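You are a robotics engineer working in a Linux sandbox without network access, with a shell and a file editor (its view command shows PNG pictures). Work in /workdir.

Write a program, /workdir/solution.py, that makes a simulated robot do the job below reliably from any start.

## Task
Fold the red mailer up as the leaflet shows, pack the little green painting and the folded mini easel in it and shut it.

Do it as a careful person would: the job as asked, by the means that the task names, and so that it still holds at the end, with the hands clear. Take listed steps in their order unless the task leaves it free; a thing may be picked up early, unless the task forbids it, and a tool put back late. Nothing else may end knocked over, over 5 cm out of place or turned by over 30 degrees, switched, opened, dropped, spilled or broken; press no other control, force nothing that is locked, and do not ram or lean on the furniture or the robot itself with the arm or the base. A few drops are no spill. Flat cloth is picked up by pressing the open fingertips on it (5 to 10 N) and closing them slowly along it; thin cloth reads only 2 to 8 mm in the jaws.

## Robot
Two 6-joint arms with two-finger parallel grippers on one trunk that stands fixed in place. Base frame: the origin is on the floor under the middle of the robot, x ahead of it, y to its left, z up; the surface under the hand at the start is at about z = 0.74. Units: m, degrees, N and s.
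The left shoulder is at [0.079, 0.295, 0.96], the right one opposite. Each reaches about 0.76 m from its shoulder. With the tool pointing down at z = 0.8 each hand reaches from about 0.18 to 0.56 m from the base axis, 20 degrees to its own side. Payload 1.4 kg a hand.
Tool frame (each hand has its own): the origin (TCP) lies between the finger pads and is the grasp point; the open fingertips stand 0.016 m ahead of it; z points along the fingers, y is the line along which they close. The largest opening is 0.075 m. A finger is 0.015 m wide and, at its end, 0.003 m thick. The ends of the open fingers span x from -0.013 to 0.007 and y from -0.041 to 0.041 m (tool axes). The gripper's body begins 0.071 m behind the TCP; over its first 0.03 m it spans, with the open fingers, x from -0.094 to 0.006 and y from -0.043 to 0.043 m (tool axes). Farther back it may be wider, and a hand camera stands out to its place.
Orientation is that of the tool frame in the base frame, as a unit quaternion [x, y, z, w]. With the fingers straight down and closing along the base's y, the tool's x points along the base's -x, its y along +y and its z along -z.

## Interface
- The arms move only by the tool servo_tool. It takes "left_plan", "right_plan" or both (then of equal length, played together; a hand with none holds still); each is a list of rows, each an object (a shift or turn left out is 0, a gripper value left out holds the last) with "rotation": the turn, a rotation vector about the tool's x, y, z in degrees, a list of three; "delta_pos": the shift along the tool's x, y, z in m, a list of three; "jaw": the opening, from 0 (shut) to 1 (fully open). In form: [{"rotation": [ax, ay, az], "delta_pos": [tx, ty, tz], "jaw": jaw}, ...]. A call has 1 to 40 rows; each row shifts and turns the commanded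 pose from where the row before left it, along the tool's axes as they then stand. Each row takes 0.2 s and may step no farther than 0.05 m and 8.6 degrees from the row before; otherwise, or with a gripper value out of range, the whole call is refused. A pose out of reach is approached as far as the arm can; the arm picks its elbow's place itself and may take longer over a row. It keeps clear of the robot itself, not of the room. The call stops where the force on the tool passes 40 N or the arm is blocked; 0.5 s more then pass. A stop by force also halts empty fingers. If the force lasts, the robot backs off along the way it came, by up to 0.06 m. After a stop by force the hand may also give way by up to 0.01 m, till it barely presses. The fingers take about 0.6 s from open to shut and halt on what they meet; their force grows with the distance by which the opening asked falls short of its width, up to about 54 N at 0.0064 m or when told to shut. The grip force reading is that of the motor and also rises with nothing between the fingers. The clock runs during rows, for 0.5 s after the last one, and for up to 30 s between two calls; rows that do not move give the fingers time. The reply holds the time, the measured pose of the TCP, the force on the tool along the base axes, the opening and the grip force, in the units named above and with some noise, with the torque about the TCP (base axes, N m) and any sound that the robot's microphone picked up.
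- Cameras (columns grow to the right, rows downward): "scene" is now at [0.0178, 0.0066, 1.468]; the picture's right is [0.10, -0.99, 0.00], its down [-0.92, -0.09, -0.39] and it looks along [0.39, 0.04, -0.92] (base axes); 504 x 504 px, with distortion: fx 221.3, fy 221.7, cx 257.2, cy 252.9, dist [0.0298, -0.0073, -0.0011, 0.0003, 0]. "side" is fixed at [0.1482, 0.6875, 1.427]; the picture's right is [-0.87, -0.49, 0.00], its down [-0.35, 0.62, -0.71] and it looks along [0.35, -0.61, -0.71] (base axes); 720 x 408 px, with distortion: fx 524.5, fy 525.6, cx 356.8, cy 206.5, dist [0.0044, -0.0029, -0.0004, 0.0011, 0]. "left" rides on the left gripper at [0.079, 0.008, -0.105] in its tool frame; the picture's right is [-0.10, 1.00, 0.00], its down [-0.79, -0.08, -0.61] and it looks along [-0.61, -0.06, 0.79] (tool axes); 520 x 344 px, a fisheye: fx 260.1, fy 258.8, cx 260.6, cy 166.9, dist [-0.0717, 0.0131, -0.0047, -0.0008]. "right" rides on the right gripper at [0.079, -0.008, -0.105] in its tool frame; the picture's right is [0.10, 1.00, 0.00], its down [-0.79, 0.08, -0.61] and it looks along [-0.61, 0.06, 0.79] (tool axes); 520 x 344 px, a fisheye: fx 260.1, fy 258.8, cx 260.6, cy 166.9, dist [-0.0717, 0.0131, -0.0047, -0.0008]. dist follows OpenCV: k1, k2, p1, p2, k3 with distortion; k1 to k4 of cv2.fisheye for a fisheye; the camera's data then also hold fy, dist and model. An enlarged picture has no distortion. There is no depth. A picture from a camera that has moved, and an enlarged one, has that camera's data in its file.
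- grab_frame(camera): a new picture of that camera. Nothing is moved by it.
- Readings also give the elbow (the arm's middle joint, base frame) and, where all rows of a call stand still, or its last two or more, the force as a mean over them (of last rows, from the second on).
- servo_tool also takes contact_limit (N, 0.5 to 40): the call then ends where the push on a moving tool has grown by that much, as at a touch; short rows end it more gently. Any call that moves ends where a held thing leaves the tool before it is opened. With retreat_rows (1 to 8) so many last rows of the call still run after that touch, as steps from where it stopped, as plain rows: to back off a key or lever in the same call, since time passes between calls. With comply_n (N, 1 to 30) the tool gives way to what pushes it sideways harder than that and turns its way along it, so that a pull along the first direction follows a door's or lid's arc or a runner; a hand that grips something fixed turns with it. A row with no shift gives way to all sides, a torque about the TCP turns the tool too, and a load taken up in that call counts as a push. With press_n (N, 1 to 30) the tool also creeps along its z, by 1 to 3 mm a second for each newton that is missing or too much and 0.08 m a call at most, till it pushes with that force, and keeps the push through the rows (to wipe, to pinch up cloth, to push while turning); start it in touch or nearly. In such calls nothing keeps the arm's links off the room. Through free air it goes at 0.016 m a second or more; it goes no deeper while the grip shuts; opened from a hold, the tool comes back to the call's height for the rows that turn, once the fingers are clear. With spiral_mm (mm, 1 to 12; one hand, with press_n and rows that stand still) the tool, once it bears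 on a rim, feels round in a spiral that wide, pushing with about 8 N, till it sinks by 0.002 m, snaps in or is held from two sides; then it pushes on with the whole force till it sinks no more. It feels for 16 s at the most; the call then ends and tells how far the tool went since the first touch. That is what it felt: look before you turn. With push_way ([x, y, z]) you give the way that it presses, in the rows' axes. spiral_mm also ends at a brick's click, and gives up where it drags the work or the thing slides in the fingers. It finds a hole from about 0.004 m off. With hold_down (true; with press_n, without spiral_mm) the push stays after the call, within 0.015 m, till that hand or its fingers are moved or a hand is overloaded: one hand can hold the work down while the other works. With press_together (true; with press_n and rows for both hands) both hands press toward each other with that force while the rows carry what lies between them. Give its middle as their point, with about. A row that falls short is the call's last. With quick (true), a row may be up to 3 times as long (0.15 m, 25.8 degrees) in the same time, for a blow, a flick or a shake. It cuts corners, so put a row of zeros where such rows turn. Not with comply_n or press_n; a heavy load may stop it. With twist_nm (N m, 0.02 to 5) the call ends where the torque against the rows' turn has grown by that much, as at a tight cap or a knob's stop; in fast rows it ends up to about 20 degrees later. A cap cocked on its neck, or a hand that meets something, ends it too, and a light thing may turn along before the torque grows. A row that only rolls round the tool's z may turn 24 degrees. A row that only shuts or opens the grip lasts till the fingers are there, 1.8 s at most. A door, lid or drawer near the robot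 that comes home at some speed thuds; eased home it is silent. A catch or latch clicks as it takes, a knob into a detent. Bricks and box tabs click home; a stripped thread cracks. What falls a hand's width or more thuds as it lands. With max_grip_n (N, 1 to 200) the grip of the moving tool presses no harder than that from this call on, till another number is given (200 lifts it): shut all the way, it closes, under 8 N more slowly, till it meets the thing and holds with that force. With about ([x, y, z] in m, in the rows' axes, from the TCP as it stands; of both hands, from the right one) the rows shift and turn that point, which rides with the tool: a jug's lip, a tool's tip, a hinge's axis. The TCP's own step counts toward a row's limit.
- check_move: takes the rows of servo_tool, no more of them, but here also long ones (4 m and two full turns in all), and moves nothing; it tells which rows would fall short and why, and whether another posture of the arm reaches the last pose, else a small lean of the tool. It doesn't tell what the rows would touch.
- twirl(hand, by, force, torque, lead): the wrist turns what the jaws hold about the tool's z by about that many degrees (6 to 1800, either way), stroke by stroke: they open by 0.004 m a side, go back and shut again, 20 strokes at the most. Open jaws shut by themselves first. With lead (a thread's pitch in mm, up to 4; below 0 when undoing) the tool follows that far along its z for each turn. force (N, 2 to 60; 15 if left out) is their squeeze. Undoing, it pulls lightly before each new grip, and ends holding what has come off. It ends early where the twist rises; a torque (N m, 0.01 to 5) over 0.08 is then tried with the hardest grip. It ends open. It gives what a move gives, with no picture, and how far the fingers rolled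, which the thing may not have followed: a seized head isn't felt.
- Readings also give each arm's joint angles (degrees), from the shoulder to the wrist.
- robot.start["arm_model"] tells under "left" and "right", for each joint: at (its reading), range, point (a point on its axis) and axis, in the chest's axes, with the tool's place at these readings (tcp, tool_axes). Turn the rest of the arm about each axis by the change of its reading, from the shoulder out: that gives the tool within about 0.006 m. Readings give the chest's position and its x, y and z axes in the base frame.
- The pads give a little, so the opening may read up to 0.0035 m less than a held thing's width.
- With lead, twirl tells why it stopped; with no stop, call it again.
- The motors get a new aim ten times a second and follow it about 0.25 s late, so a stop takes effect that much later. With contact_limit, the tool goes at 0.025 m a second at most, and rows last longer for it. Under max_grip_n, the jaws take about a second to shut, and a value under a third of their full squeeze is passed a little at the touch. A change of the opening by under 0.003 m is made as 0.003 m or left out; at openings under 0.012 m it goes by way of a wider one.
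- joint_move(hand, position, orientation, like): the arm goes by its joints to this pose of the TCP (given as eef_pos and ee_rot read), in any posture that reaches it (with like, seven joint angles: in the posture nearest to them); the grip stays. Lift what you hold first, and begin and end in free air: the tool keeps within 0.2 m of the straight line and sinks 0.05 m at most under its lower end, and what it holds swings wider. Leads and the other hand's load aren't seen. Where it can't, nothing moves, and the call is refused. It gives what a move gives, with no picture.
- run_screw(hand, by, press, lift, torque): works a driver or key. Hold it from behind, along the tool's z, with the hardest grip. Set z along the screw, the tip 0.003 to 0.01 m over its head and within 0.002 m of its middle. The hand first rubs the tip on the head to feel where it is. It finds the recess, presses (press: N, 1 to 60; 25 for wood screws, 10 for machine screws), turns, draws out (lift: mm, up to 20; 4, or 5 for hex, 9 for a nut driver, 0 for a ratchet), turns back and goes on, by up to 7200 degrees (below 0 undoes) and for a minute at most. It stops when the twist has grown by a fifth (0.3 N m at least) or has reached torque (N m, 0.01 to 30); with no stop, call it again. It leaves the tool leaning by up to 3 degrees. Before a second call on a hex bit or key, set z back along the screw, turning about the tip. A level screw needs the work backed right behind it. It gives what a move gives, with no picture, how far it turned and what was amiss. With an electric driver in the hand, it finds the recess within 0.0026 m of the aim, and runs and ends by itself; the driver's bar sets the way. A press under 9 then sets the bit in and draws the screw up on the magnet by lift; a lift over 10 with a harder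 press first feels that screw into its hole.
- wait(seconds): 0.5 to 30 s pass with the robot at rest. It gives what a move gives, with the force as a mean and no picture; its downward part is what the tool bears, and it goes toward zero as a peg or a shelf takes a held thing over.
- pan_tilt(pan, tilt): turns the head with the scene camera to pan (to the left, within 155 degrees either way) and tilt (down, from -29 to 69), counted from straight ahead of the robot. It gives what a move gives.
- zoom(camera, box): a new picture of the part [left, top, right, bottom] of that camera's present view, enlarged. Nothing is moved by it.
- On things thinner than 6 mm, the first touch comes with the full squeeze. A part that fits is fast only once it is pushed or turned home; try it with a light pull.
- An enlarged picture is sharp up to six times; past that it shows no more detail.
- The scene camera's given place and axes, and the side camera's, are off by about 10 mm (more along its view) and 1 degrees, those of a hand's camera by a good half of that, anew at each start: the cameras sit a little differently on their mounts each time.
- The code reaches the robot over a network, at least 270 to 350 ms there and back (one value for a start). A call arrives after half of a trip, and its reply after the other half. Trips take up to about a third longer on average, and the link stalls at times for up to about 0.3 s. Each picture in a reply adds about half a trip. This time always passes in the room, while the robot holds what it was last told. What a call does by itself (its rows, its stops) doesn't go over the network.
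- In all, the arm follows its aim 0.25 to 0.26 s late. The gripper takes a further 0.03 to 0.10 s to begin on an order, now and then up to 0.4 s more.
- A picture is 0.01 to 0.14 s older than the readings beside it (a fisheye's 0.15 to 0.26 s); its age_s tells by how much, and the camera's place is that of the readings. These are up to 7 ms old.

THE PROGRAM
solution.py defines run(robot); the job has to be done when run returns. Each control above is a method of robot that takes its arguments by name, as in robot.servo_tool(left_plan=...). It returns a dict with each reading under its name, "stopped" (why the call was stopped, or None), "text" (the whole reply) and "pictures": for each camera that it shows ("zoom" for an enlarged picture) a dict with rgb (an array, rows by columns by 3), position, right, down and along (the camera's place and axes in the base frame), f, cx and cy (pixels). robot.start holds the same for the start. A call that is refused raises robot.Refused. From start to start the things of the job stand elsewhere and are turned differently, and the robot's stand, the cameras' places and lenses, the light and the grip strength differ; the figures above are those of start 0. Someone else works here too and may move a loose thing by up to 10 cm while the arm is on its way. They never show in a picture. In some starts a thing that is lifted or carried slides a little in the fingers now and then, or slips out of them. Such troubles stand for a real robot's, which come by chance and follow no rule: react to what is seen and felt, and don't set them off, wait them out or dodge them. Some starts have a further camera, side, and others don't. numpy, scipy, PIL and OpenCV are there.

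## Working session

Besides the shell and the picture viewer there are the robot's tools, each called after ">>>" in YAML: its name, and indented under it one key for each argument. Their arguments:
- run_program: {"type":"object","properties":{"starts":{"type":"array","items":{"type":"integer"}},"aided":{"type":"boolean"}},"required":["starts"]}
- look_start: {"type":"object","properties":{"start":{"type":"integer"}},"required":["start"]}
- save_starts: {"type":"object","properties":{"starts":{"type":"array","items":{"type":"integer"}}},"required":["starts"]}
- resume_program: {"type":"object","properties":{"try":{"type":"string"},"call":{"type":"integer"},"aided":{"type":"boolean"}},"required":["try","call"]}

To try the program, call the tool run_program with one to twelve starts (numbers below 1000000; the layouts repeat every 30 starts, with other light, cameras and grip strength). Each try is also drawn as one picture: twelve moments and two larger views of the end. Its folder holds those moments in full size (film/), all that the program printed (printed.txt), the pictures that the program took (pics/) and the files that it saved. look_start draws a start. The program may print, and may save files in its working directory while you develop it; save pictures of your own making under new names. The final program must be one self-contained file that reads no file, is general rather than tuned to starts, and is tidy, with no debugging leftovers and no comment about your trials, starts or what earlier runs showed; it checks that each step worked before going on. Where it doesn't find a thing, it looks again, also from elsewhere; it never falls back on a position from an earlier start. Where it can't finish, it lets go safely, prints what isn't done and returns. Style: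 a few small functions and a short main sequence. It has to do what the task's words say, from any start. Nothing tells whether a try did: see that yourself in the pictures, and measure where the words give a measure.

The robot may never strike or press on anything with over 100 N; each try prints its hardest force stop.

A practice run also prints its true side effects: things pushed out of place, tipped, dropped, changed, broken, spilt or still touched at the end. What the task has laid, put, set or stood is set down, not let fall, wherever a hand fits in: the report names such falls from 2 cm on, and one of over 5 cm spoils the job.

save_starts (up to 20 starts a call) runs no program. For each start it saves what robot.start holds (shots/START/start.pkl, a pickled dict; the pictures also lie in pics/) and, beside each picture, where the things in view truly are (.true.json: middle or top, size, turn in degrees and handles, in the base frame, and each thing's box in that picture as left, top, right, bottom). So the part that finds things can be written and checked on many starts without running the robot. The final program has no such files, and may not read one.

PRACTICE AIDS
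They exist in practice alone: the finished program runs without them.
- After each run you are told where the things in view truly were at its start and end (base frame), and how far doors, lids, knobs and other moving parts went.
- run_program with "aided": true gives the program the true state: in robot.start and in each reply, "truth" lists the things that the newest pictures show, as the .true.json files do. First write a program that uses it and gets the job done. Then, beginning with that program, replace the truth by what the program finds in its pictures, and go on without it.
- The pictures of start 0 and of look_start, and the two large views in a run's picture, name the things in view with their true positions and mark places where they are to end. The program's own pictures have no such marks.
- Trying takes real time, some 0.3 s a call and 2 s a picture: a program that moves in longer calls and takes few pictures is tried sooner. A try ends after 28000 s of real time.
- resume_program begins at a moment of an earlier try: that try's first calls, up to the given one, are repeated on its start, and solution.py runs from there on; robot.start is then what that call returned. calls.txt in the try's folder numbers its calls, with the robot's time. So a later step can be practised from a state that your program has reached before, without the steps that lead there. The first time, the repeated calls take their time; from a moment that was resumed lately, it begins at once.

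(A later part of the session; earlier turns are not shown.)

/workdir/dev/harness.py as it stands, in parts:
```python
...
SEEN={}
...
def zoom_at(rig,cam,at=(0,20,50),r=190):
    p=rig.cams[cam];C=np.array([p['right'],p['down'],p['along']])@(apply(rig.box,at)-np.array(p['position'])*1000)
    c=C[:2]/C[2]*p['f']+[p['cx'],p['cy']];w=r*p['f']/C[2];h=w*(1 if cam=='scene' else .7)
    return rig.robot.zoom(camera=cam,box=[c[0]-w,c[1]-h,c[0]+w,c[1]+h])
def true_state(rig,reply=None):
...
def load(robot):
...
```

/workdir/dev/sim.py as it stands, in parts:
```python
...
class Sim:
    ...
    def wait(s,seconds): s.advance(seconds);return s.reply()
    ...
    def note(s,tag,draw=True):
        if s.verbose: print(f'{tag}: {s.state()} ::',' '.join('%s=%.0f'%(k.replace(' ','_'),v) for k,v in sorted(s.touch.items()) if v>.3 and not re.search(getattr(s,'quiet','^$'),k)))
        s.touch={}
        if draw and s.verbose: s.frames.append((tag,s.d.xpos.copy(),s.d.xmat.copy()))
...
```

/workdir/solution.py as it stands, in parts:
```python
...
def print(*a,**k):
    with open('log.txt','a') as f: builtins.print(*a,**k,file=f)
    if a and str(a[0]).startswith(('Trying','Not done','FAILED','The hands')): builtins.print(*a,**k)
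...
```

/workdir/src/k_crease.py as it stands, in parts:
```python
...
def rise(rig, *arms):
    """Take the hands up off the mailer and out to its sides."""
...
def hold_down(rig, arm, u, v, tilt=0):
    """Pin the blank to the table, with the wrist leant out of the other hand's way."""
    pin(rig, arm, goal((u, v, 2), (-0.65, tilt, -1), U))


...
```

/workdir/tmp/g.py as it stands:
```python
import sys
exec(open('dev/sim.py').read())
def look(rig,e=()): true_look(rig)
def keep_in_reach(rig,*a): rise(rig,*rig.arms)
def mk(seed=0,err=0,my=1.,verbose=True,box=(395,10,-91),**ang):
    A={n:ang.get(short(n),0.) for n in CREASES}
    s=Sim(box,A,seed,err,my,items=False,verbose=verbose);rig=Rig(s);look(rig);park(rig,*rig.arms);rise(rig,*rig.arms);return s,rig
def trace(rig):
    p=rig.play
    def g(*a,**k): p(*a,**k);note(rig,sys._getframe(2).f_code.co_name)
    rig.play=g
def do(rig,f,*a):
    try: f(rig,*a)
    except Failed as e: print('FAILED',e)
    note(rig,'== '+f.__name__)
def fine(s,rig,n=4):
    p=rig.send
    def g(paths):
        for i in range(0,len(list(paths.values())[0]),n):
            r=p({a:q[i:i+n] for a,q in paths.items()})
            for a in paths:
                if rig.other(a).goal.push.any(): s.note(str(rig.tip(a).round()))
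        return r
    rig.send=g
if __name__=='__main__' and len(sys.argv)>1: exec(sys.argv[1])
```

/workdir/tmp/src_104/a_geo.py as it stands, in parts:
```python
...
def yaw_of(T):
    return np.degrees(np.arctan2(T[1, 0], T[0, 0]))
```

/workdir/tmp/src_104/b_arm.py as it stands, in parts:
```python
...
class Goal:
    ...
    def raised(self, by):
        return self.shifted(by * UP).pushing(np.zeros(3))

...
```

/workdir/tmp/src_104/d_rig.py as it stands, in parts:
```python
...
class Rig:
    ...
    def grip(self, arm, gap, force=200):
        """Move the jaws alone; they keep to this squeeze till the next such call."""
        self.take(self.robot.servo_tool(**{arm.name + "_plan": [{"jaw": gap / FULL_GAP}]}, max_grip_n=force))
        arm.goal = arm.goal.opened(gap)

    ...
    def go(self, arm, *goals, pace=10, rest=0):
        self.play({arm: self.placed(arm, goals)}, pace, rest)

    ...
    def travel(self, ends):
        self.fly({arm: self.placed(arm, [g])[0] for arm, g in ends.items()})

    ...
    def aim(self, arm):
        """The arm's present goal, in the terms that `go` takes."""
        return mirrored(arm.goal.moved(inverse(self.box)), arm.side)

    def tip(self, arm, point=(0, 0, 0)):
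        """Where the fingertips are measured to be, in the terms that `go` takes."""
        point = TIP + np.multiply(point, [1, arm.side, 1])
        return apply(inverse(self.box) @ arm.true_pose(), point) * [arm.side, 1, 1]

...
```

```bash
cd /workdir && python3 - <<'E'
import json,glob
f=sorted(glob.glob('shots/14/pics/*scene*.true.json'))[0]
d=json.load(open(f))
for t in (d if isinstance(d,list) else d.get('things',d))[:5]: print(json.dumps(t)[:700])
E
cat dev/harness.py; tail -40 runs/031*/solution.py; cat runs/031*/printed.txt | cut -c1-300 | tail -30
```

```text
{"name": "red mailer", "centre": [0.397, 0.016, 0.741], "size": [0.176, 0.113, 0.003], "yaw": -98.0, "tilt": 0, "foot_top_z": [0.74, 0.743], "box": [188, 270, 246, 310]}
{"name": "little green painting", "centre": [0.405, -0.271, 0.748], "size": [0.052, 0.075, 0.017], "yaw": 179.0, "tilt": 0, "foot_top_z": [0.74, 0.757], "box": [288, 254, 315, 275]}
{"name": "red mailer inside", "top": [0.401, 0.016, 0.743], "size": [0.132, 0.086], "yaw": -98.0}
{"name": "folded mini easel", "centre": [0.51, -0.235, 0.749], "size": [0.048, 0.09, 0.018], "yaw": -61.0, "tilt": 0, "foot_top_z": [0.74, 0.758], "box": [268, 233, 292, 254]}
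{"name": "drain hopper", "centre": [0.335, 0.54, 0.765], "size": [0.32, 0.084, 0.05], "yaw": -90.0, "tilt": 0, "foot_top_z": [0.74, 0.79], "box": [-1, 326, 92, 377]}
import pickle,glob,os
np.set_printoptions(precision=1,suppress=True,linewidth=200)
TN={'front wall':'front','back wall':'back','lid':'lid','tuck flap':'flap'}
def tname(n):
    n=n[11:];return TN.get(n) or n.replace(' wall top',' top').replace(' wall','').replace('lid wing','wing')
def short(n): return ''.join(w[0] for w in n.split()) if ' ' in n else n
def truth_of(r):
    t=r.get('truth') or []
    if isinstance(t,dict): t=t.get('things',t)
    return {x['name']:x for x in t}
_play=Rig.play
def _p(s,*a,**k):
    n=len(s.heard)
    try: return _play(s,*a,**k)
    finally:
        for l in s.heard[n:].split('\n'):
            if any(w in l.lower() for w in('reach','stopped in','click','thud','sound','heard','crack','left the')): print('   >>',l[:170])
Rig.play=_p
_take=Rig.take;FMAX={}
def _t(s,r):
    _take(s,r)
    for a in s.arms: a.moment=np.array(r.get(a.name+'_moment',[0,0,0]))*1000;FMAX[a.name[0]]=max(FMAX.get(a.name[0],0),np.linalg.norm(a.force))
    return r
Rig.take=_t
SEEN={}
def real(rig): return type(rig.robot).__name__!='Sim'
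def zoom_at(rig,cam,at=(0,20,50),r=190):
    p=rig.cams[cam];C=np.array([p['right'],p['down'],p['along']])@(apply(rig.box,at)-np.array(p['position'])*1000)
    c=C[:2]/C[2]*p['f']+[p['cx'],p['cy']];w=r*p['f']/C[2];h=w*(1 if cam=='scene' else .7)
    return rig.robot.zoom(camera=cam,box=[c[0]-w,c[1]-h,c[0]+w,c[1]+h])
def true_state(rig,reply=None):
    if not real(rig):
        B=rig.robot.body('base');return planar(*B[:2,3],np.degrees(np.arctan2(B[1,0],B[0,0])),740),rig.robot.angles(),0
    T=truth_of(reply or rig.robot.wait(seconds=.5));m=T.get('red mailer')
    A={tname(n):t['now'] for n,t in T.items() if 'now' in t and 'red' in n}
    for w in ('front','back'):
        e=T.get('red mailer right %s ear'%w) or T.get('red mailer left %s ear'%w)
        if w not in A and e:
            x=np.array(e['axis']);x=x*np.sign(x[2]) if abs(x[2])>.1 else None
            if x is not None: A[w]=np.degrees(np.arctan2(x[2],x@rig.box[:3,1]*(1 if w=='back' else -1)))
    return (planar(*np.array(m['centre'][:2])*1000,m['yaw'],740) if m else rig.box),A,m and m['tilt']
def note(rig,tag,cam=None,**k):
    hs=' '.join('%s%s f%s g%.1f m%.0f'%(a.name[0].upper(),(rig.tip(a)-rig.aim(a).at).round().astype(int),(rig.box[:3,:3].T@a.force*[a.side,1,1]).round().astype(int),a.gap,rig.box[:3,0]@getattr(a,'moment',UP)) for a in rig.arms)
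    if not real(rig): return rig.robot.note(tag+(' '+hs if tag[-1]=='*' else ''))
    r=None
    for c in (cam or '').split(): r=zoom_at(rig,c,**k) if c in('scene','side') else rig.robot.grab_frame(camera=c)
    B,A,tilt=true_state(rig,r);D=inverse(rig.box)@(getattr(rig,'W',np.eye(4)) if tilt is not None else np.eye(4))@B
    print(tag,'| box %.0f %.0f y%.0f t%s |'%(*D[:2,3],unspin(D[:3,:3])[2],tilt),' '.join('%s=%.0f'%(short(n),A[n]) for n in CREASES if n in A and abs(A[n]-SEEN.get(n,0))>(.6 if n in("front","back") else 1.5) and not SEEN.update({n:A[n]})),'|',hs)
def true_look(rig):
    B,A,_=true_state(rig,zoom_at(rig,'scene') if real(rig) else None);rig.box=B;rig.angles.update(A)
def save(rig,tag=''):
    if not real(rig): return
    r=rig.robot.wait(seconds=.5)
    pickle.dump(({k:v for k,v in vars(rig).items() if k not in('robot','left','right','arms','go')},[dict(vars(a),goal=vars(a.goal)) for a in rig.arms]),open('/workdir/tmp/s2_%s_%s.pkl'%(r['t'],r['right_eef_pos'][0]),'wb'));open('saved.txt','a').write('SAVED %s %s\n'%(tag,r['t']))
def load(robot):
    st=dict(robot.start);s0=pickle.load(open('/workdir/shots/14/start.pkl','rb'))
    class R: start={**s0,**st,**({'pictures':s0['pictures']} if st['t'] else {})}
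    rig=Rig(R);rig.robot=robot
    if not real(rig): look(rig);return rig
    if st['t']==0: rig.cams=st['pictures'];return rig
    f=min(sorted(glob.glob('/workdir/tmp/s[t2]_*.pkl'),key=os.path.getmtime)[::-1],key=lambda f:abs(float(f.split('_')[1])-st['t'])+1000*abs(float(f.split('_')[2][:-4])-st['right_eef_pos'][0]))
    S=pickle.load(open(f,'rb'))
    if 'st_' in f:
        rig.box=pose(S['B'][:3,:3],S['B'][:3,3]*1000);rig.cams={'scene':S['sc'],'side':S['side']}
        for a in rig.arms: a.offsets=np.degrees(S['dq'][a.name]);a.shift=S['db'][a.name]*1000;a.anchor();T=S['cmd'][a.name];a.command=pose(T[:3,:3],T[:3,3]*1000)
    else:
        vars(rig).update(S[0])
        for a,v in zip(rig.arms,S[1]): a.effort=1.;vars(a).update(v);a.goal=Goal(**a.goal)
    return rig
def log(*a,**k): print(*[round(float(x),2) if isinstance(x,(float,np.floating)) else x for x in a],**k)
def true_look(rig,tag=''):
    if not real(rig):
        B,A,_=true_state(rig);rig.box=B;rig.angles.update(A);return
    z=rig.robot.zoom;got=[]
    class P:
        def zoom(s,**k): got.append(z(**k));return got[-1]
    rob,rig.robot=rig.robot,P();v=rig.overhead(apply(rig.box,(0,130,0)),275);rig.robot=rob
    B,A,tilt=true_state(rig,got[0]);before=rig.box,dict(rig.angles)
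    if tilt is not None: rig.box=rig.W@B
    rig.angles.update(A);rig.looks=getattr(rig,'looks',0)+1
    v.rgb=v.rgb.astype('u1');pickle.dump((tag,vars(v),before,(rig.box,dict(rig.angles),tilt),[vars(a) for a in rig.arms if 0],[a.true_pose() for a in rig.arms]),open('look_%02d.pkl'%rig.looks,'wb'))
    D=inverse(before[0])@rig.box
    print(tag,'| box %.0f %.0f y%.0f t%s |'%(*D[:2,3],yaw_of(D),tilt),' '.join('%s=%.0f'%(short(n),A[n]) for n in A if abs(A[n]-before[1][n])>2.5),'| g %.1f %.1f f %.0f %.0f'%(rig.right.gap,rig.left.gap,FMAX.pop('r',0),FMAX.pop('l',0)))
def arm_gap(g):
    (a,r),(b,_)=[arm_balls(g.kin[h],g.kin[h].ik(g.cmd[h])[0]) for h in HANDS]
    return (np.linalg.norm(a[:,None]-b[None],axis=2)-r[:,None]-r[None]).min()
_move=Rig.move
def _m(s,*a,**k):
    r=_move(s,*a,**k);d=arm_gap(s)
    if d<.012: print('IK gap',round(d*1000),[s.cmd[h][:3,3] for h in HANDS])
    return r
Rig.move=_m
def run(robot):
    g=Rig1(robot)
    PT=(3,-3,16)
    rep=lambda t:g.show(f"{t} {g.tip('right',PT)} {g.last['right_force']}")
    u=45;e=115.5;h=56.5
    L=lambda z,u=-10,v=30:tool([u,v,z],[.8,0,-1],[0,-1,0])
    R=lambda v,z,t=0:tool([u,-v,z],[0,cs(t)[1],-cs(t)[0]],[1,0,0],PT)
    g.go2({'left':L(30),'right':R(e+6,40,-8)},jaw={'left':0,'right':0});g.go('left',[L(5),(L(2),[0,0,-22])],step=.006)
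    g.look('a','scene',(0,-30,0),.12,update=True)
    A=lambda a,r,t=5:R(h+r*cs(a)[0],r*cs(a)[1],t)
    for t0 in (-4,-2,-7):
        g.go('right',[R(e+5,6,t0),(R(e+5,0,t0),[0,0,-7]),(R(e,0,t0),[0,12,-7])],step=.004);rep('pre')
        robot.zoom(camera='right',box=[235,120,285,170])
        g.go('right',[(A(a,e-h,t0-.45*a),[0,7*cs(a)[0],-7*cs(a)[1]]) for a in range(5,51,5)],step=.008);o=rep('arc')
        robot.zoom(camera='right',box=[235,120,285,170])
        if o['fw']>35: break
        g.go('right',[A(45,e-h+15,-8),R(e+10,25)])
    else: return
    g.go('right',[A(45,e-h+15,-8),A(15,e-h+12,10)]);o=rep('rel')
    g.go('left',[L(15),L(15,-70),L(5,-70),(L(2,-70),[0,0,-20])],step=.02)
    g.go('right',[A(6,e-h+8,25),A(8,52,25)]+[A(a,48,25) for a in (20,35,50,65)]+[A(a,48,15) for a in (80,95,110,130,150)],step=.01);o=rep('in')
    g.go('right',[A(a,48,15) for a in (130,110,90,70,50)],step=.02);o=rep('back')
    P=lambda z,v=-60:tool([30,v,z],[0,0,-1],[1,0,0])
    g.go('left',L(40,-70));g.park('left')
    g.go('right',[A(55,100,0),P(90,-66)],jaw=.6);g.go('right',P(35,-63));g.jaw('right',0);g.go('right',P(35,-56.5));rep('grip')
    g.save()
    for z in (65,105):
        g.go('right',P(z),step=.01,hold=3);robot.grab_frame(camera='side')
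        for at in ((0,130,0),(0,-50,0)):
            R_=robot.zoom(camera='scene',box=[170,190,270,280] if at[1]>0 else [140,270,300,330])
            print(z,{k[11:]:(t.get('now',t.get('tilt')),round(t['centre'][2]*1000-740)) for k,t in truth_of(R_).items() if 'red' in k and 'centre' in t and 'left' not in k})
a box 0 0 yaw 0 tilt 0 
pre [  46.4 -112.8    0.5] [-9.2, -2.6, 3.5] box 0 0 yaw 0 tilt 0 
IK gap 2 [array([0.4303, 0.0548, 0.727 ]), array([ 0.3122, -0.0038,  0.7945])]
arc [ 38.5 -75.1  35.9] [-3.4, -2.1, -0.4] box 0 0 yaw 0 tilt 0 fw=4 low=1
pre [  47.3 -113.     0.6] [-8.4, 1.5, 4.3] box 0 0 yaw 0 tilt 0 fw=4 low=1
IK gap 2 [array([0.4303, 0.0548, 0.727 ]), array([ 0.3113, -0.0036,  0.7952])]
arc [ 47.2 -93.9  42.8] [-7.7, -3.4, 0.3] box 0 0 yaw 0 tilt 0 fw=51
rel [  51.  -131.    16.1] [1.0, 1.4, -0.8] box 0 0 yaw 0 tilt 0 fw=23
in [ 57.5 -32.6  24.4] [-6.8, -1.9, 3.9] box 6 14 yaw 8 tilt 0 fw=98 lbe=1 llw=1
back [ 48.4 -89.6  34.6] [1.8, 1.7, -0.5] box 6 14 yaw 9 tilt 0 fw=49 lbe=1 llw=1
grip [ 36.  -51.8  42.1] [-2.6, -1.5, 9.2] box 14 31 yaw 0 tilt 0 fw=57 lbe=1
SAVED  107.3
65 {'': (4, 6), 'front wall': (82.4, 39), 'right front ear': (-0.0, 38), 'right outer wall': (0.1, 6), 'right wall top': (-0.0, 6), 'back wall': (2.6, 2), 'right back ear': (0.1, 2), 'right inner wall': (-0.0, 7)}
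65 {'': (4, 6), 'front wall': (82.4, 39), 'right front ear': (-0.0, 38), 'right outer wall': (0.1, 6), 'right wall top': (-0.0, 7), 'back wall': (2.6, 2), 'right back ear': (0.1, 2), 'right inner wall': (-0.0, 7)}
105 {'': (12, 38), 'front wall': (74.9, 79), 'right front ear': (-0.0, 78), 'right outer wall': (0.1, 38), 'right wall top': (-0.0, 38), 'back wall': (3.8, 21), 'right inner wall': (-0.0, 38), 'right back ear': (0.1, 21)}
105 {'': (13, 38), 'front wall': (74.9, 79), 'right front ear': (-0.0, 78), 'right outer wall': (0.1, 38), 'right wall top': (-0.0, 38), 'back wall': (3.8, 21), 'right inner wall': (-0.0, 38), 'right back ear': (0.1, 21)}
```

```bash
cd /workdir && python3 - <<'E'
import json,glob
seen=set()
for f in sorted(glob.glob('shots/*/pics/*.true.json')):
    d=json.load(open(f))
    for t in (d if isinstance(d,list) else d.get('things',d)):
        if 'red mailer ' in t['name'] and t['name'] not in seen and 'left' not in t['name']:
            seen.add(t['name']);print(json.dumps(t)[:500])
E
grep -h -o "front[ =:][0-9/]*\|back[ =:][0-9/]*" runs/1*/log.txt runs/09*/log.txt 2>/dev/null| sed 's/.*[=/]//' | grep '^[0-9]' | sort -n | uniq -c | tail -12
```

```text
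{"name": "red mailer inside", "top": [0.392, 0.189, 0.743], "size": [0.132, 0.086], "yaw": -138.0}
{"name": "red mailer front wall", "centre": [0.332, 0.256, 0.741], "moves": "turns", "axis": [0.75, 0.66, 0.0], "pivot": [0.352, 0.234, 0.741], "now": 0.0, "shut_open": [90.0, 0.0], "box": [207, 5, 345, 118]}
{"name": "red mailer right front ear", "centre": [0.251, 0.182, 0.741], "handles": [[0.239, 0.166, 0.741]], "moves": "turns", "axis": [-0.66, 0.75, 0.0], "pivot": [0.268, 0.2, 0.741], "now": -0.0, "shut_open": [90.0, 0.0], "box": [179, -12, 243, 40]}
{"name": "red mailer right outer wall", "centre": [0.301, 0.113, 0.741], "moves": "turns", "axis": [-0.66, 0.75, 0.0], "pivot": [0.323, 0.133, 0.741], "now": -0.0, "shut_open": [90.0, 0.0], "box": [128, 7, 214, 106]}
{"name": "red mailer right wall top", "centre": [0.276, 0.091, 0.741], "moves": "turns", "axis": [-0.66, 0.75, 0.0], "pivot": [0.279, 0.094, 0.741], "now": 0.0, "shut_open": [90.0, 0.0], "box": [128, 11, 172, 80]}
{"name": "red mailer back wall", "centre": [0.446, 0.127, 0.741], "moves": "turns", "axis": [-0.75, -0.66, 0.0], "pivot": [0.427, 0.149, 0.741], "now": -0.0, "shut_open": [90.0, 0.0], "box": [147, 100, 259, 188]}
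{"name": "red mailer right inner wall", "centre": [0.252, 0.07, 0.741], "handles": [[0.236, 0.056, 0.741]], "moves": "turns", "axis": [-0.66, 0.75, 0.0], "pivot": [0.274, 0.089, 0.741], "now": 0.0, "shut_open": [90.0, 0.0], "box": [96, -14, 174, 83]}
{"name": "red mailer right back ear", "centre": [0.363, 0.055, 0.741], "handles": [[0.346, 0.045, 0.741]], "moves": "turns", "axis": [-0.66, 0.75, 0.0], "pivot": [0.383, 0.07, 0.741], "now": 0.0, "shut_open": [90.0, 0.0], "box": [123, 84, 165, 133]}
{"name": "red mailer right lid wing", "centre": [0.324, -0.09, 0.741], "handles": [[0.307, -0.105, 0.741]], "moves": "turns", "axis": [-0.18, 0.98, 0.0], "pivot": [0.345, -0.083, 0.741], "now": 0.0, "shut_open": [90.0, 0.0], "box": [128, 81, 184, 120]}
{"name": "red mailer lid", "centre": [0.421, -0.071, 0.741], "moves": "turns", "axis": [-0.98, -0.18, 0.0], "pivot": [0.411, -0.017, 0.741], "now": -0.0, "shut_open": [90.0, 0.0], "box": [131, 100, 217, 179]}
{"name": "red mailer tuck flap", "centre": [0.393, 0.322, 0.741], "handles": [[0.387, 0.339, 0.741]], "moves": "turns", "axis": [0.94, 0.33, 0.0], "pivot": [0.402, 0.297, 0.741], "now": -0.0, "shut_open": [90.0, 0.0], "box": [364, 18, 420, 125]}
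      5 83
      4 84
     15 85
     43 86
     40 87
     25 88
     16 89
     18 90
     44 91
     39 92
      2 93
      1 97
```

```bash
cd /workdir && ls -d runs/031*; ls tmp/st_107* ; tail -22 runs/031*/calls.txt | cut -c1-100; python3 tmp/g.py "
s,rig=mk(box=(430,10,-91),front=49);L,R=rig.left,rig.right;s.quiet='table|base';fine(s,rig);do(rig,stand_front)" | cut -c1-160
```

```text
runs/031_start14
tmp/st_107.0_0.3689.pkl
tmp/st_107.3_0.3307.pkl
38 81.1 s zoom
39 84.4 s servo_tool
40 84.8 s zoom
41 86.8 s servo_tool
42 89.5 s servo_tool
43 94.8 s servo_tool
44 96.7 s servo_tool
45 98.2 s servo_tool
46 100.7 s servo_tool
47 102.4 s servo_tool
48 103.6 s servo_tool
49 104.9 s servo_tool
50 106.0 s servo_tool
51 107.3 s wait
52 109.7 s servo_tool
53 110.0 s grab_frame
54 110.5 s zoom
55 111.0 s zoom
56 113.4 s servo_tool
57 113.8 s grab_frame
58 114.4 s zoom
59 115.0 s zoom
[192. -46. 157.]: box 430 10 -0 y-91 t0 front=49 :: 
[158. -63. 144.]: box 430 10 -0 y-91 t0 front=49 :: 
[125. -79. 131.]: box 430 10 -0 y-91 t0 front=49 :: 
[ 92. -95. 118.]: box 430 10 -0 y-91 t0 front=49 :: 
[  58. -112.  106.]: box 430 10 -0 y-91 t0 front=49 :: 
[  25. -128.   93.]: box 430 10 -0 y-91 t0 front=49 :: 
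[  25. -128.   18.]: box 430 10 -0 y-91 t0 front=49 :: 
[  25. -108.    3.]: box 430 10 -0 y-91 t0 front=49 :: 
[ 23. -90.  36.]: box 430 10 -0 y-91 t0 front=52 :: R.b0|front=1
[ 27. -66.  49.]: box 433 8 -0 y-89 t0 front=78 :: R.b0|front=9
[ 26. -33.  45.]: box 433 8 -0 y-89 t0 front=118 :: R.b0|front=8
[24. -6. 33.]: box 444 10 -0 y-86 t0 front=141 :: R.a0|front=22 R.b0|front=23
[22.  9. 32.]: box 456 13 -0 y-83 t0 front=142 :: R.a0|front=42 R.b0|front=25
[22. 10. 32.]: box 457 12 -0 y-83 t0 front=142 :: R.a0|front=43 R.b0|front=18
over: box 457 12 -0 y-83 t0 front=142 :: 
[ 26. -41.  49.]: box 457 12 -0 y-83 t0 front=76 :: R.a0|front=36 R.b0|front=23
[ 25. -82.  45.]: box 457 12 -0 y-83 t0 front=76 :: 
[ 26. -82.  49.]: box 453 9 -0 y-82 t0 front=76 :: 
FAILED the mailer's front panel is not folded
== stand_front: box 453 9 -0 y-82 t0 front=76 :: 
```

```bash
cd /workdir && cat > tmp/t.py <<'E'
def run(robot):
    rig=load(robot);L,R=rig.left,rig.right;rig.W=np.eye(4)
    rig.grip(R,30)
    B,A,_=true_state(rig,zoom_at(rig,'scene'));rig.box=B;print(B[:3,3],yaw_of(B))
    rig.go(R,rig.aim(R).raised(70))
    rise(rig,L,R)
    B,A,_=true_state(rig,zoom_at(rig,'scene'));rig.box=B
    hold_down(rig,L,20,35,.3)
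    at=partial(lever,'front',-8,.45)
    rig.travel({R:at(25,70,25).raised(60)})
    rig.go(R,at(25,70,25),at(30,48,25))
    for a in (60,80,100,115,130,145,160,175):
        try: rig.go(R,at(a,48,25,onward=4,lift=a/35))
        except Failed as e: print(e);break
        note(rig,str(a),'side')
        if np.linalg.norm(rig.tip(R)-rig.aim(R).at)>30: break
    rig.go(R,*[at(b,48,25,lift=5) for b in range(a-15,25,-20)])
    note(rig,'rel','side')
E
./mk2 tmp/t.py
```

```text
(no output)
```

>>> resume_program:
  try: "031_start14"
  call: 51
  aided: true

```text
start 14: the program ran to its end; ended at 159 s after 31 calls; force stops 1, the hardest at 40 N; side effects: mailer is still touched; picture: runs/105_start14/film.png
truly, at the start (base frame, m): red mailer middle [0.397, 0.016, 0.741], turned -98.0 degrees; little green painting middle [0.405, -0.271, 0.748], turned 179.0 degrees; red mailer inside top [0.401, 0.016, 0.743], turned -98.0 degrees; folded mini easel middle [0.51, -0.235, 0.749], turned -61.0 degrees; drain hopper middle [0.335, 0.54, 0.765], turned -90.0 degrees; red mailer right inner wall middle [0.37, -0.165, 0.741], turned to 0.0 degrees (shut 90.0, open 0.0); catch beaker middle [0.335, 0.315, 0.775], turned -90.0 degrees; red mailer right wall top middle [0.375, -0.133, 0.741], turned to 0.0 degrees (shut 90.0, open 0.0); thumb nut middle [0.431, 0.315, 0.757], turned -90.0 degrees; red mailer right outer wall middle [0.38, -0.1, 0.741], turned to -0.0 degrees (shut 90.0, open 0.0); thumb nut middle [0.483, 0.315, 0.757], turned -90.0 degrees; spacer tube middle [0.529, 0.315, 0.787], turned -90.0 degrees; red mailer right back ear middle [0.465, -0.104, 0.741], turned to 0.0 degrees (shut 90.0, open 0.0); red mailer right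 front ear middle [0.297, -0.08, 0.741], turned to -0.0 degrees (shut 90.0, open 0.0); peg board middle [0.505, 0.315, 0.753], turned -90.0 degrees; spacer tube middle [0.579, 0.315, 0.787], turned -90.0 degrees
truly, at the end (base frame, m): red mailer middle [0.442, -0.005, 0.741], turned -98.0 degrees; little green painting middle [0.405, -0.271, 0.748], turned 179.0 degrees; red mailer inside top [0.446, -0.006, 0.743], turned -98.0 degrees; folded mini easel middle [0.51, -0.235, 0.749], turned -61.0 degrees; red mailer front wall middle [0.379, 0.003, 0.77], turned to 74.8 degrees (shut 90.0, open 0.0); red mailer back wall middle [0.528, -0.017, 0.741], turned to 0.0 degrees (shut 90.0, open 0.0); red mailer left outer wall middle [0.458, 0.112, 0.742], turned to 0.1 degrees (shut 90.0, open 0.0); red mailer left back ear middle [0.541, 0.092, 0.742], turned to 1.3 degrees (shut 90.0, open 0.0); red mailer right front ear middle [0.363, -0.105, 0.769], turned to -1.3 degrees (shut 90.0, open 0.0); red mailer left front ear middle [0.393, 0.112, 0.769], turned to -1.3 degrees (shut 90.0, open 0.0); red mailer left wall top middle [0.463, 0.144, 0.742], turned to -0.1 degrees (shut 90.0, open 0.0); red mailer lid middle [0.611, -0.028, 0.742], turned to 0.1 degrees (shut 90.0, open 0.0); red mailer left inner wall middle [0.467, 0.176, 0.742], turned to -0.0 degrees (shut 90.0, open 0.0); red mailer right outer wall middle [0.426, -0.122, 0.742], turned to 0.1 degrees (shut 90.0, open 0.0); red mailer right back ear middle [0.511, -0.126, 0.742], turned to 0.4 degrees (shut 90.0, open 0.0); red mailer left lid wing middle [0.625, 0.069, 0.742], turned to 1.1 degrees (shut 90.0, open 0.0)
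truly, parts that move: red mailer right inner wall turns from 90 (shut) to 0 (open) degrees: 0 at the start, 0 to 0 on the way, -0 at the end; red mailer right wall top turns from 90 (shut) to 0 (open) degrees: 0 at the start, 0 to 0 on the way, -0 at the end; red mailer right outer wall turns from 90 (shut) to 0 (open) degrees: -0 at the start, -0 to 0.1 on the way, 0.1 at the end; red mailer right back ear turns from 90 (shut) to 0 (open) degrees: 0 at the start, 0 to 0.4 on the way, 0.4 at the end; red mailer right front ear turns from 90 (shut) to 0 (open) degrees: -0 at the start, -1.4 to -0 on the way, -1.3 at the end; red mailer left inner wall turns from 90 (shut) to 0 (open) degrees: 0 at the start, 0 to 0 on the way, -0 at the end; red mailer left front ear turns from 90 (shut) to 0 (open) degrees: -0 at the start, -1.4 to -0 on the way, -1.3 at the end; red mailer left wall top turns from 90 (shut) to 0 (open) degrees: 0 at the start, -0.1 to 0 on the way, -0.1 at the end
[426.  -2. 740.] -98.0
60 | box 2 2 y0 t0 | front=68 | R[-3  6  5] f[ 0 -1 -3] g0.0 m24 L[ 0 -4 -2] f[ 4 -6 27] g0.0 m48
80 | box 2 2 y0 t0 | front=82 | R[-3  3  4] f[ 1 -3 -2] g0.0 m-27 L[ 0 -4 -2] f[ 4 -6 27] g0.0 m-14
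100 | box 2 2 y0 t0 | front=100 | R[-2  1  2] f[ 1 -4  2] g0.0 m-54 L[ 0 -4 -2] f[ 4 -6 27] g0.0 m-18
115 | box 2 2 y0 t0 | front=115 | R[-2  2  2] f[ 1 -4  2] g0.0 m-3 L[ 0 -4 -2] f[ 5 -6 27] g0.0 m31
130 | box 2 2 y0 t0 | front=128 | R[-2  1  2] f[ 1 -4  4] g0.0 m-11 L[ 0 -4 -2] f[ 5 -5 28] g0.0 m-49
145 | box 2 3 y0 t0 | front=135 | R[-2 -3  4] f[ 10 -17  21] g0.0 m837 L[ 0 -3 -1] f[ 6 -3 26] g0.0 m-419
   >> stopped in row 2 (right hand): the force on the tool passed its limit at 40 N (the readings are from after the stop) (hand on the other arm); the commanded pose is now th
stopped in row 2 (right hand): the force on the tool passed its limit at 40 N (the readings are from after the stop) (hand on the other arm); the commanded pose is now the measured one
rel | box 1 16 y0 t0 | front=75 | R[ 4  0 -3] f[ 1 -1  2] g0.0 m14 L[-1  0  0] f[-1  1  2] g0.0 m34
```

```bash
cd /workdir && cat > tmp/t.py <<'E'
def run(robot):
    rig=load(robot);L,R=rig.left,rig.right;rig.W=np.eye(4)
    rig.grip(R,30)
    B,A,_=true_state(rig,zoom_at(rig,'scene'));rig.box=B;print(B[:3,3],yaw_of(B))
    rig.go(R,rig.aim(R).raised(70))
    rise(rig,L,R)
    B,A,_=true_state(rig,zoom_at(rig,'scene'));rig.box=B
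    hold_down(rig,L,20,90,.6)
    at=partial(lever,'front',-20,.45)
    rig.travel({R:at(25,70,25).raised(60)})
    rig.go(R,at(25,70,25),at(30,48,25))
    rig.go(R,*[at(a,48,25,inward=3,onward=4,lift=a/35) for a in (60,80,100,115,130)]);note(rig,'130','side')
    for f in (8,12,16,22):
        a=SEEN['front']+4
        rig.go(R,at(a,48,25,inward=f/2,onward=f,lift=4));note(rig,str(f),'side')
    a=SEEN['front']
    for dwell in (0,10,30):
        if dwell:
            rig.go(R,*[at(b,48,25,inward=3,onward=4,lift=b/35) for b in (80,100,115,130)],at(a,48,25,inward=11,onward=22,lift=4))
            robot.wait(seconds=dwell);note(rig,'dwell','side')
        rig.go(R,*[at(b,48,25,lift=5) for b in (130,110,90,70,55)])
        note(rig,'rel','side')
    robot.wait(seconds=30);note(rig,'later','side')
E
./mk2 tmp/t.py
```

```text
(no output)
```

>>> resume_program:
  try: "031_start14"
  call: 51
  aided: true

```text
start 14: the program ran to its end; ended at 250 s after 40 calls; force stops 0; side effects: mailer back is still touched; picture: runs/106_start14/film.png
truly, at the start (base frame, m): red mailer middle [0.397, 0.016, 0.741], turned -98.0 degrees; little green painting middle [0.405, -0.271, 0.748], turned 179.0 degrees; red mailer inside top [0.401, 0.016, 0.743], turned -98.0 degrees; folded mini easel middle [0.51, -0.235, 0.749], turned -61.0 degrees; drain hopper middle [0.335, 0.54, 0.765], turned -90.0 degrees; red mailer right inner wall middle [0.37, -0.165, 0.741], turned to 0.0 degrees (shut 90.0, open 0.0); catch beaker middle [0.335, 0.315, 0.775], turned -90.0 degrees; red mailer right wall top middle [0.375, -0.133, 0.741], turned to 0.0 degrees (shut 90.0, open 0.0); thumb nut middle [0.431, 0.315, 0.757], turned -90.0 degrees; red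 mailer right outer wall middle [0.38, -0.1, 0.741], turned to -0.0 degrees (shut 90.0, open 0.0); thumb nut middle [0.483, 0.315, 0.757], turned -90.0 degrees; spacer tube middle [0.529, 0.315, 0.787], turned -90.0 degrees; red mailer right back ear middle [0.465, -0.104, 0.741], turned to 0.0 degrees (shut 90.0, open 0.0); red mailer right front ear middle [0.297, -0.08, 0.741], turned to -0.0 degrees (shut 90.0, open 0.0); peg board middle [0.505, 0.315, 0.753], turned -90.0 degrees; spacer tube middle [0.579, 0.315, 0.787], turned -90.0 degrees
truly, at the end (base frame, m): red mailer middle [0.436, -0.01, 0.742], turned -96.0 degrees; little green painting middle [0.405, -0.271, 0.748], turned 179.0 degrees; red mailer inside top [0.44, -0.01, 0.743], turned -96.0 degrees; folded mini easel middle [0.51, -0.235, 0.749], turned -61.0 degrees; red mailer back wall middle [0.522, -0.019, 0.741], turned to 0.4 degrees (shut 90.0, open 0.0); red mailer front wall middle [0.368, -0.003, 0.769], turned to 64.4 degrees (shut 90.0, open 0.0); red mailer left back ear middle [0.532, 0.09, 0.742], turned to 1.2 degrees (shut 90.0, open 0.0); red mailer lid middle [0.606, -0.028, 0.742], turned to 0.1 degrees (shut 90.0, open 0.0); red mailer right front ear middle [0.357, -0.112, 0.768], turned to -0.0 degrees (shut 90.0, open 0.0); red mailer left lid wing middle [0.617, 0.07, 0.742], turned to 1.0 degrees (shut 90.0, open 0.0); red mailer left outer wall middle [0.448, 0.107, 0.742], turned to 0.8 degrees (shut 90.0, open 0.0); red mailer left front ear middle [0.38, 0.106, 0.768], turned to 0.0 degrees (shut 90.0, open 0.0); red mailer right back ear middle [0.509, -0.128, 0.742], turned to 0.1 degrees (shut 90.0, open 0.0); red mailer left wall top middle [0.452, 0.14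, 0.743], turned to -0.0 degrees (shut 90.0, open 0.0); red mailer right outer wall middle [0.424, -0.127, 0.742], turned to 0.6 degrees (shut 90.0, open 0.0); red mailer right lid wing middle [0.596, -0.126, 0.742], turned to 0.1 degrees (shut 90.0, open 0.0)
truly, parts that move: red mailer right inner wall turns from 90 (shut) to 0 (open) degrees: 0 at the start, 0 to 0 on the way, -0 at the end; red mailer right wall top turns from 90 (shut) to 0 (open) degrees: 0 at the start, 0 to 0 on the way, -0 at the end; red mailer right outer wall turns from 90 (shut) to 0 (open) degrees: -0 at the start, -0 to 0.7 on the way, 0.6 at the end; red mailer right back ear turns from 90 (shut) to 0 (open) degrees: 0 at the start, 0 to 0.1 on the way, 0.1 at the end; red mailer right front ear turns from 90 (shut) to 0 (open) degrees: -0 at the start, -0 to -0 on the way, -0 at the end; red mailer front wall turns from 90 (shut) to 0 (open) degrees: 57.2 at the start, 48.6 to 109.4 on the way, 64.4 at the end; red mailer left front ear turns from 90 (shut) to 0 (open) degrees: 0 at the start, 0 to 0 on the way, 0 at the end; red mailer left outer wall turns from 90 (shut) to 0 (open) degrees: 0.1 at the start, 0.1 to 0.9 on the way, 0.8 at the end
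[426.  -2. 740.] -98.0
130 | box 4 8 y1 t0 | front=109 | R[  2 -12  -7] f[ 2 -6  2] g0.0 m-38 L[-1  1 -2] f[ 2 -4 22] g0.0 m95
8 | box 6 10 y2 t3 | front=94 back=3 | R[ 5 -5 -7] f[-3 -1 -2] g0.0 m-24 L[-1  2 -2] f[ 2 -3 19] g0.0 m95
12 | box 7 11 y2 t6 | front=85 back=6 | R[ 9  5 -4] f[-3  0 -1] g0.0 m-34 L[-2  2 -2] f[ 2 -3 19] g0.0 m82
16 | box 7 11 y2 t9 | back=9 | R[ 9 16  4] f[-3 -1 -2] g0.0 m-102 L[-2  2 -2] f[ 2 -2 19] g0.0 m76
22 | box 7 11 y2 t11 | front=93 back=11 | R[10 22  7] f[-3 -2 -2] g0.0 m-137 L[-2  3 -2] f[ 2 -2 18] g0.0 m61
rel | box 7 11 y2 t0 | front=61 back=0 | R[ 3  0 -1] f[0 0 1] g0.0 m-37 L[-2  3 -2] f[ 3 -3 19] g0.0 m89
dwell | box 7 11 y2 t3 | front=104 back=3 | R[14 23  5] f[-1 -2  0] g0.0 m-117 L[-2  3 -2] f[ 1 -2 18] g0.0 m120
rel | box 7 11 y2 t0 | front=63 back=0 | R[ 3 -1 -2] f[ 2 -2  1] g0.0 m-6 L[-2  3 -2] f[ 2 -3 19] g0.0 m114
dwell | box 7 11 y2 t4 | front=104 back=4 | R[14 22  5] f[-2 -1  0] g0.0 m-57 L[-2  3 -2] f[ 2 -2 18] g0.0 m123
rel | box 7 11 y2 t0 | front=64 back=0 | R[ 3  0 -2] f[ 0  0 -2] g0.0 m-6 L[-2  3 -2] f[ 1 -3 18] g0.0 m134
later | box 7 11 y2 t0 |  | R[ 3  0 -2] f[ 0  0 -2] g0.0 m-6 L[-2  3 -2] f[ 1 -3 18] g0.0 m134
```

```bash
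cd /workdir && sed -i 's/hold_down(rig,L,20,90,.6)/hold_down(rig,L,62,45,.4)/; s/partial(lever,.front.,-20,.45)/partial(lever,"front",-12,.45)/; s/inward=3,//; s/inward=f\/2,//; s/inward=11,//' tmp/t.py && ./mk2 tmp/t.py
```

```text
(no output)
```

>>> resume_program:
  try: "031_start14"
  call: 51
  aided: true

```text
start 14: the program ran to its end; ended at 252 s after 40 calls; force stops 0; side effects: mailer is still touched; picture: runs/107_start14/film.png
truly, at the start (base frame, m): red mailer middle [0.397, 0.016, 0.741], turned -98.0 degrees; little green painting middle [0.405, -0.271, 0.748], turned 179.0 degrees; red mailer inside top [0.401, 0.016, 0.743], turned -98.0 degrees; folded mini easel middle [0.51, -0.235, 0.749], turned -61.0 degrees; drain hopper middle [0.335, 0.54, 0.765], turned -90.0 degrees; red mailer right inner wall middle [0.37, -0.165, 0.741], turned to 0.0 degrees (shut 90.0, open 0.0); catch beaker middle [0.335, 0.315, 0.775], turned -90.0 degrees; red mailer right wall top middle [0.375, -0.133, 0.741], turned to 0.0 degrees (shut 90.0, open 0.0); thumb nut middle [0.431, 0.315, 0.757], turned -90.0 degrees; red mailer right outer wall middle [0.38, -0.1, 0.741], turned to -0.0 degrees (shut 90.0, open 0.0); thumb nut middle [0.483, 0.315, 0.757], turned -90.0 degrees; spacer tube middle [0.529, 0.315, 0.787], turned -90.0 degrees; red mailer right back ear middle [0.465, -0.104, 0.741], turned to 0.0 degrees (shut 90.0, open 0.0); red mailer right front ear middle [0.297, -0.08, 0.741], turned to -0.0 degrees (shut 90.0, open 0.0); peg board middle [0.505, 0.315, 0.753], turned -90.0 degrees; spacer tube middle [0.579, 0.315, 0.787], turned -90.0 degrees
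truly, at the end (base frame, m): red mailer middle [0.441, -0.014, 0.741], turned -92.0 degrees; little green painting middle [0.405, -0.271, 0.748], turned 179.0 degrees; red mailer inside top [0.445, -0.014, 0.743], turned -92.0 degrees; folded mini easel middle [0.51, -0.235, 0.749], turned -61.0 degrees; red mailer front wall middle [0.368, -0.011, 0.766], turned to 55.4 degrees (shut 90.0, open 0.0); red mailer left outer wall middle [0.445, 0.104, 0.742], turned to 0.1 degrees (shut 90.0, open 0.0); red mailer left back ear middle [0.53, 0.093, 0.742], turned to 1.1 degrees (shut 90.0, open 0.0); red mailer left wall top middle [0.446, 0.137, 0.742], turned to -0.0 degrees (shut 90.0, open 0.0); red mailer back wall middle [0.528, -0.016, 0.741], turned to 0.0 degrees (shut 90.0, open 0.0); red mailer left inner wall middle [0.447, 0.17, 0.742], turned to -0.0 degrees (shut 90.0, open 0.0); red mailer left front ear middle [0.373, 0.099, 0.765], turned to -0.0 degrees (shut 90.0, open 0.0); red mailer right front ear middle [0.365, -0.121, 0.765], turned to -0.0 degrees (shut 90.0, open 0.0); red mailer left lid wing middle [0.616, 0.079, 0.742], turned to 1.0 degrees (shut 90.0, open 0.0); red mailer lid middle [0.612, -0.019, 0.742], turned to -0.0 degrees (shut 90.0, open 0.0); red mailer right outer wall middle [0.438, -0.131, 0.742], turned to 0.2 degrees (shut 90.0, open 0.0); red mailer right back ear middle [0.522, -0.126, 0.742], turned to 0.2 degrees (shut 90.0, open 0.0)
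truly, parts that move: red mailer right inner wall turns from 90 (shut) to 0 (open) degrees: 0 at the start, 0 to 0 on the way, -0 at the end; red mailer right wall top turns from 90 (shut) to 0 (open) degrees: 0 at the start, 0 to 0 on the way, -0 at the end; red mailer right outer wall turns from 90 (shut) to 0 (open) degrees: -0 at the start, -0 to 0.3 on the way, 0.2 at the end; red mailer right back ear turns from 90 (shut) to 0 (open) degrees: 0 at the start, 0 to 0.2 on the way, 0.2 at the end; red mailer right front ear turns from 90 (shut) to 0 (open) degrees: -0 at the start, -0 to -0 on the way, -0 at the end; red mailer front wall turns from 90 (shut) to 0 (open) degrees: 57.2 at the start, 48.8 to 108.9 on the way, 55.4 at the end; red mailer left front ear turns from 90 (shut) to 0 (open) degrees: 0 at the start, 0 to 0 on the way, -0 at the end; red mailer left outer wall turns from 90 (shut) to 0 (open) degrees: 0.1 at the start, 0 to 0.1 on the way, 0.1 at the end
[426.  -2. 740.] -98.0
130 | box 8 15 y6 t0 | front=109 | R[ 1 -4 -2] f[ 2 -5  2] g0.0 m-31 L[-1  1 -1] f[ 3 -5 21] g0.0 m18
8 | box 8 15 y6 t0 | front=99 | R[4 4 0] f[-2 -1 -1] g0.0 m-48 L[-1  1 -1] f[ 3 -5 21] g0.0 m31
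12 | box 8 15 y6 t0 | front=97 | R[ 6 11  3] f[-1  0 -2] g0.0 m-64 L[-1  1 -1] f[ 3 -4 21] g0.0 m0
16 | box 8 15 y7 t0 | front=60 | R[ 7 20  8] f[-1 -2  0] g0.0 m-110 L[-2  1 -1] f[ 4 -4 21] g0.0 m7
22 | box 8 15 y7 t0 | front=57 | R[-11  51  42] f[-2  1 -1] g0.0 m-72 L[-2  1 -1] f[ 2 -4 20] g0.0 m13
rel | box 9 15 y6 t0 |  | R[2 0 0] f[-1  0  2] g0.0 m-16 L[-2  1 -1] f[ 2 -3 20] g0.0 m27
dwell | box 9 16 y6 t0 | front=59 | R[-13  51  43] f[-2  2 -2] g0.0 m-19 L[-2  2 -1] f[ 3 -5 20] g0.0 m38
rel | box 9 16 y6 t0 |  | R[ 2 -2  0] f[ 1 -1  1] g0.0 m-16 L[-2  2 -1] f[ 3 -4 20] g0.0 m40
dwell | box 9 16 y6 t0 | front=61 | R[-14  51  42] f[-1  1 -2] g0.0 m-9 L[-2  2 -1] f[ 3 -4 20] g0.0 m21
rel | box 9 16 y6 t0 | front=55 | R[ 3 -1 -1] f[0 1 2] g0.0 m-26 L[-2  2 -1] f[ 2 -3 19] g0.0 m45
later | box 10 17 y6 t0 |  | R[ 3 -1 -1] f[0 1 2] g0.0 m-26 L[-2  2 -1] f[ 2 -3 19] g0.0 m45
```

```bash
cd /workdir && sed -i 's/hold_down(rig,L,62,45,.4)/hold_down(rig,L,15,42,0)/; s/partial(lever,"front",-12,.45)/partial(lever,"front",0,.55)/; s/,48,25/,48,35/g; s/,70,25/,70,35/g; s/a=SEEN\[.front.\]+4/a=max(SEEN["front"],128)+3/' tmp/t.py && ./mk2 tmp/t.py && python3 tmp/g.py "
s,rig=mk(box=(426,-2,-98),front=49);L,R=rig.left,rig.right;s.quiet='table|base'
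hold_down(rig,L,15,42,0);at=partial(lever,'front',0,.55)
rig.travel({R:at(25,70,35).raised(60)})
rig.go(R,at(25,70,35),at(30,48,35))
rig.go(R,*[at(a,48,35,onward=4,lift=a/35) for a in (60,80,100,115,130)]);note(rig,'130*')
for f in (8,12,16,22): rig.go(R,at(138,48,35,onward=f,lift=4));note(rig,'%d*'%f)
" | cut -c1-200
```

```text
130* R[ 0 -2 -1] f[  9 -12   9] g-0.7 m581 L[0 0 4] f[ 2  3 28] g-0.7 m-1161: box 426 -2 -0 y-98 t0 front=131 :: R.a0|front=0 R.b0|front=8
8* R[ 0 -3  0] f[ 11 -19  19] g-0.7 m524 L[0 1 4] f[ 2  3 28] g-0.7 m-1099: box 426 -2 -0 y-98 t0 front=137 :: R.a0|front=7 R.b0|front=13
12* R[ 0 -3  0] f[ 11 -20  20] g-0.7 m420 L[0 1 4] f[ 2  3 28] g-0.7 m-1113: box 426 -2 -0 y-98 t0 front=137 :: R.a0|front=8 R.b0|front=14
16* R[ 0 -3  0] f[ 11 -21  22] g-0.7 m340 L[0 1 4] f[ 2  3 28] g-0.7 m-1114: box 427 -2 -0 y-98 t0 front=138 :: R.a0|front=8 R.b0|front=15
22* R[ 0 -2 -1] f[ 10 -23  24] g-0.7 m315 L[0 1 4] f[ 2  3 28] g-0.7 m-1120: box 427 -2 -0 y-98 t0 front=138 :: R.a0|front=9 R.b0|front=16
```

```bash
cd /workdir && python3 tmp/g.py "
s,rig=mk(box=(426,-2,-98),front=49);L,R=rig.left,rig.right
hold_down(rig,L,15,42,0);at=partial(lever,'front',0,.55);note(rig,'h*')
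rig.travel({R:at(25,70,35).raised(60)});note(rig,'t*')
rig.go(R,at(25,70,35),at(30,48,35));note(rig,'30*')
rig.go(R,*[at(a,48,35,onward=4,lift=a/35) for a in (60,80,100)]);note(rig,'100*')
rig.go(R,*[at(a,48,35,onward=4,lift=a/35) for a in (115,130)]);note(rig,'130*');print(L.q,R.q)
s.film(eye=(-50,-600,300),at=(0,0,90),cols=3,W=500,H=400,f=700)
" | cut -c1-250
```

```text
h* R[0 0 0] f[  3 -14  -3] g75.0 m2922 L[0 0 4] f[ 1  3 28] g-0.7 m-1158: box 426 -2 -0 y-98 t0 front=49 :: L.a0|base=14 L.b0|base=14
t* R[0 0 0] f[-2  1  8] g-0.7 m-1533 L[0 0 4] f[ 1  3 28] g-0.7 m-1158: box 426 -2 -0 y-98 t0 front=49 :: L.a0|base=14 L.b0|base=14
30* R[0 0 0] f[ 9 -5  7] g-0.7 m104 L[0 0 4] f[ 1  3 28] g-0.7 m-1154: box 426 -2 -0 y-98 t0 front=49 :: L.a0|base=14 L.b0|base=14
100* R[ 0 -2 -1] f[ 10 -13   7] g-0.7 m847 L[0 0 4] f[ 2  3 28] g-0.7 m-1164: box 426 -2 -0 y-98 t0 front=100 :: L.a0|base=17 L.b0|base=17 R.b0|front=7
130* R[ 0 -2 -1] f[  9 -12   9] g-0.7 m582 L[0 0 4] f[ 2  3 28] g-0.7 m-1159: box 426 -2 -0 y-98 t0 front=131 :: L.a0|base=15 L.b0|base=15 R.a0|front=0 R.b0|front=8
[ 28.8  55.3  75.8  35.8  59.2 -65.4] [ 49.5  30.7 127.6 -21.4  99.  -45.4]
```

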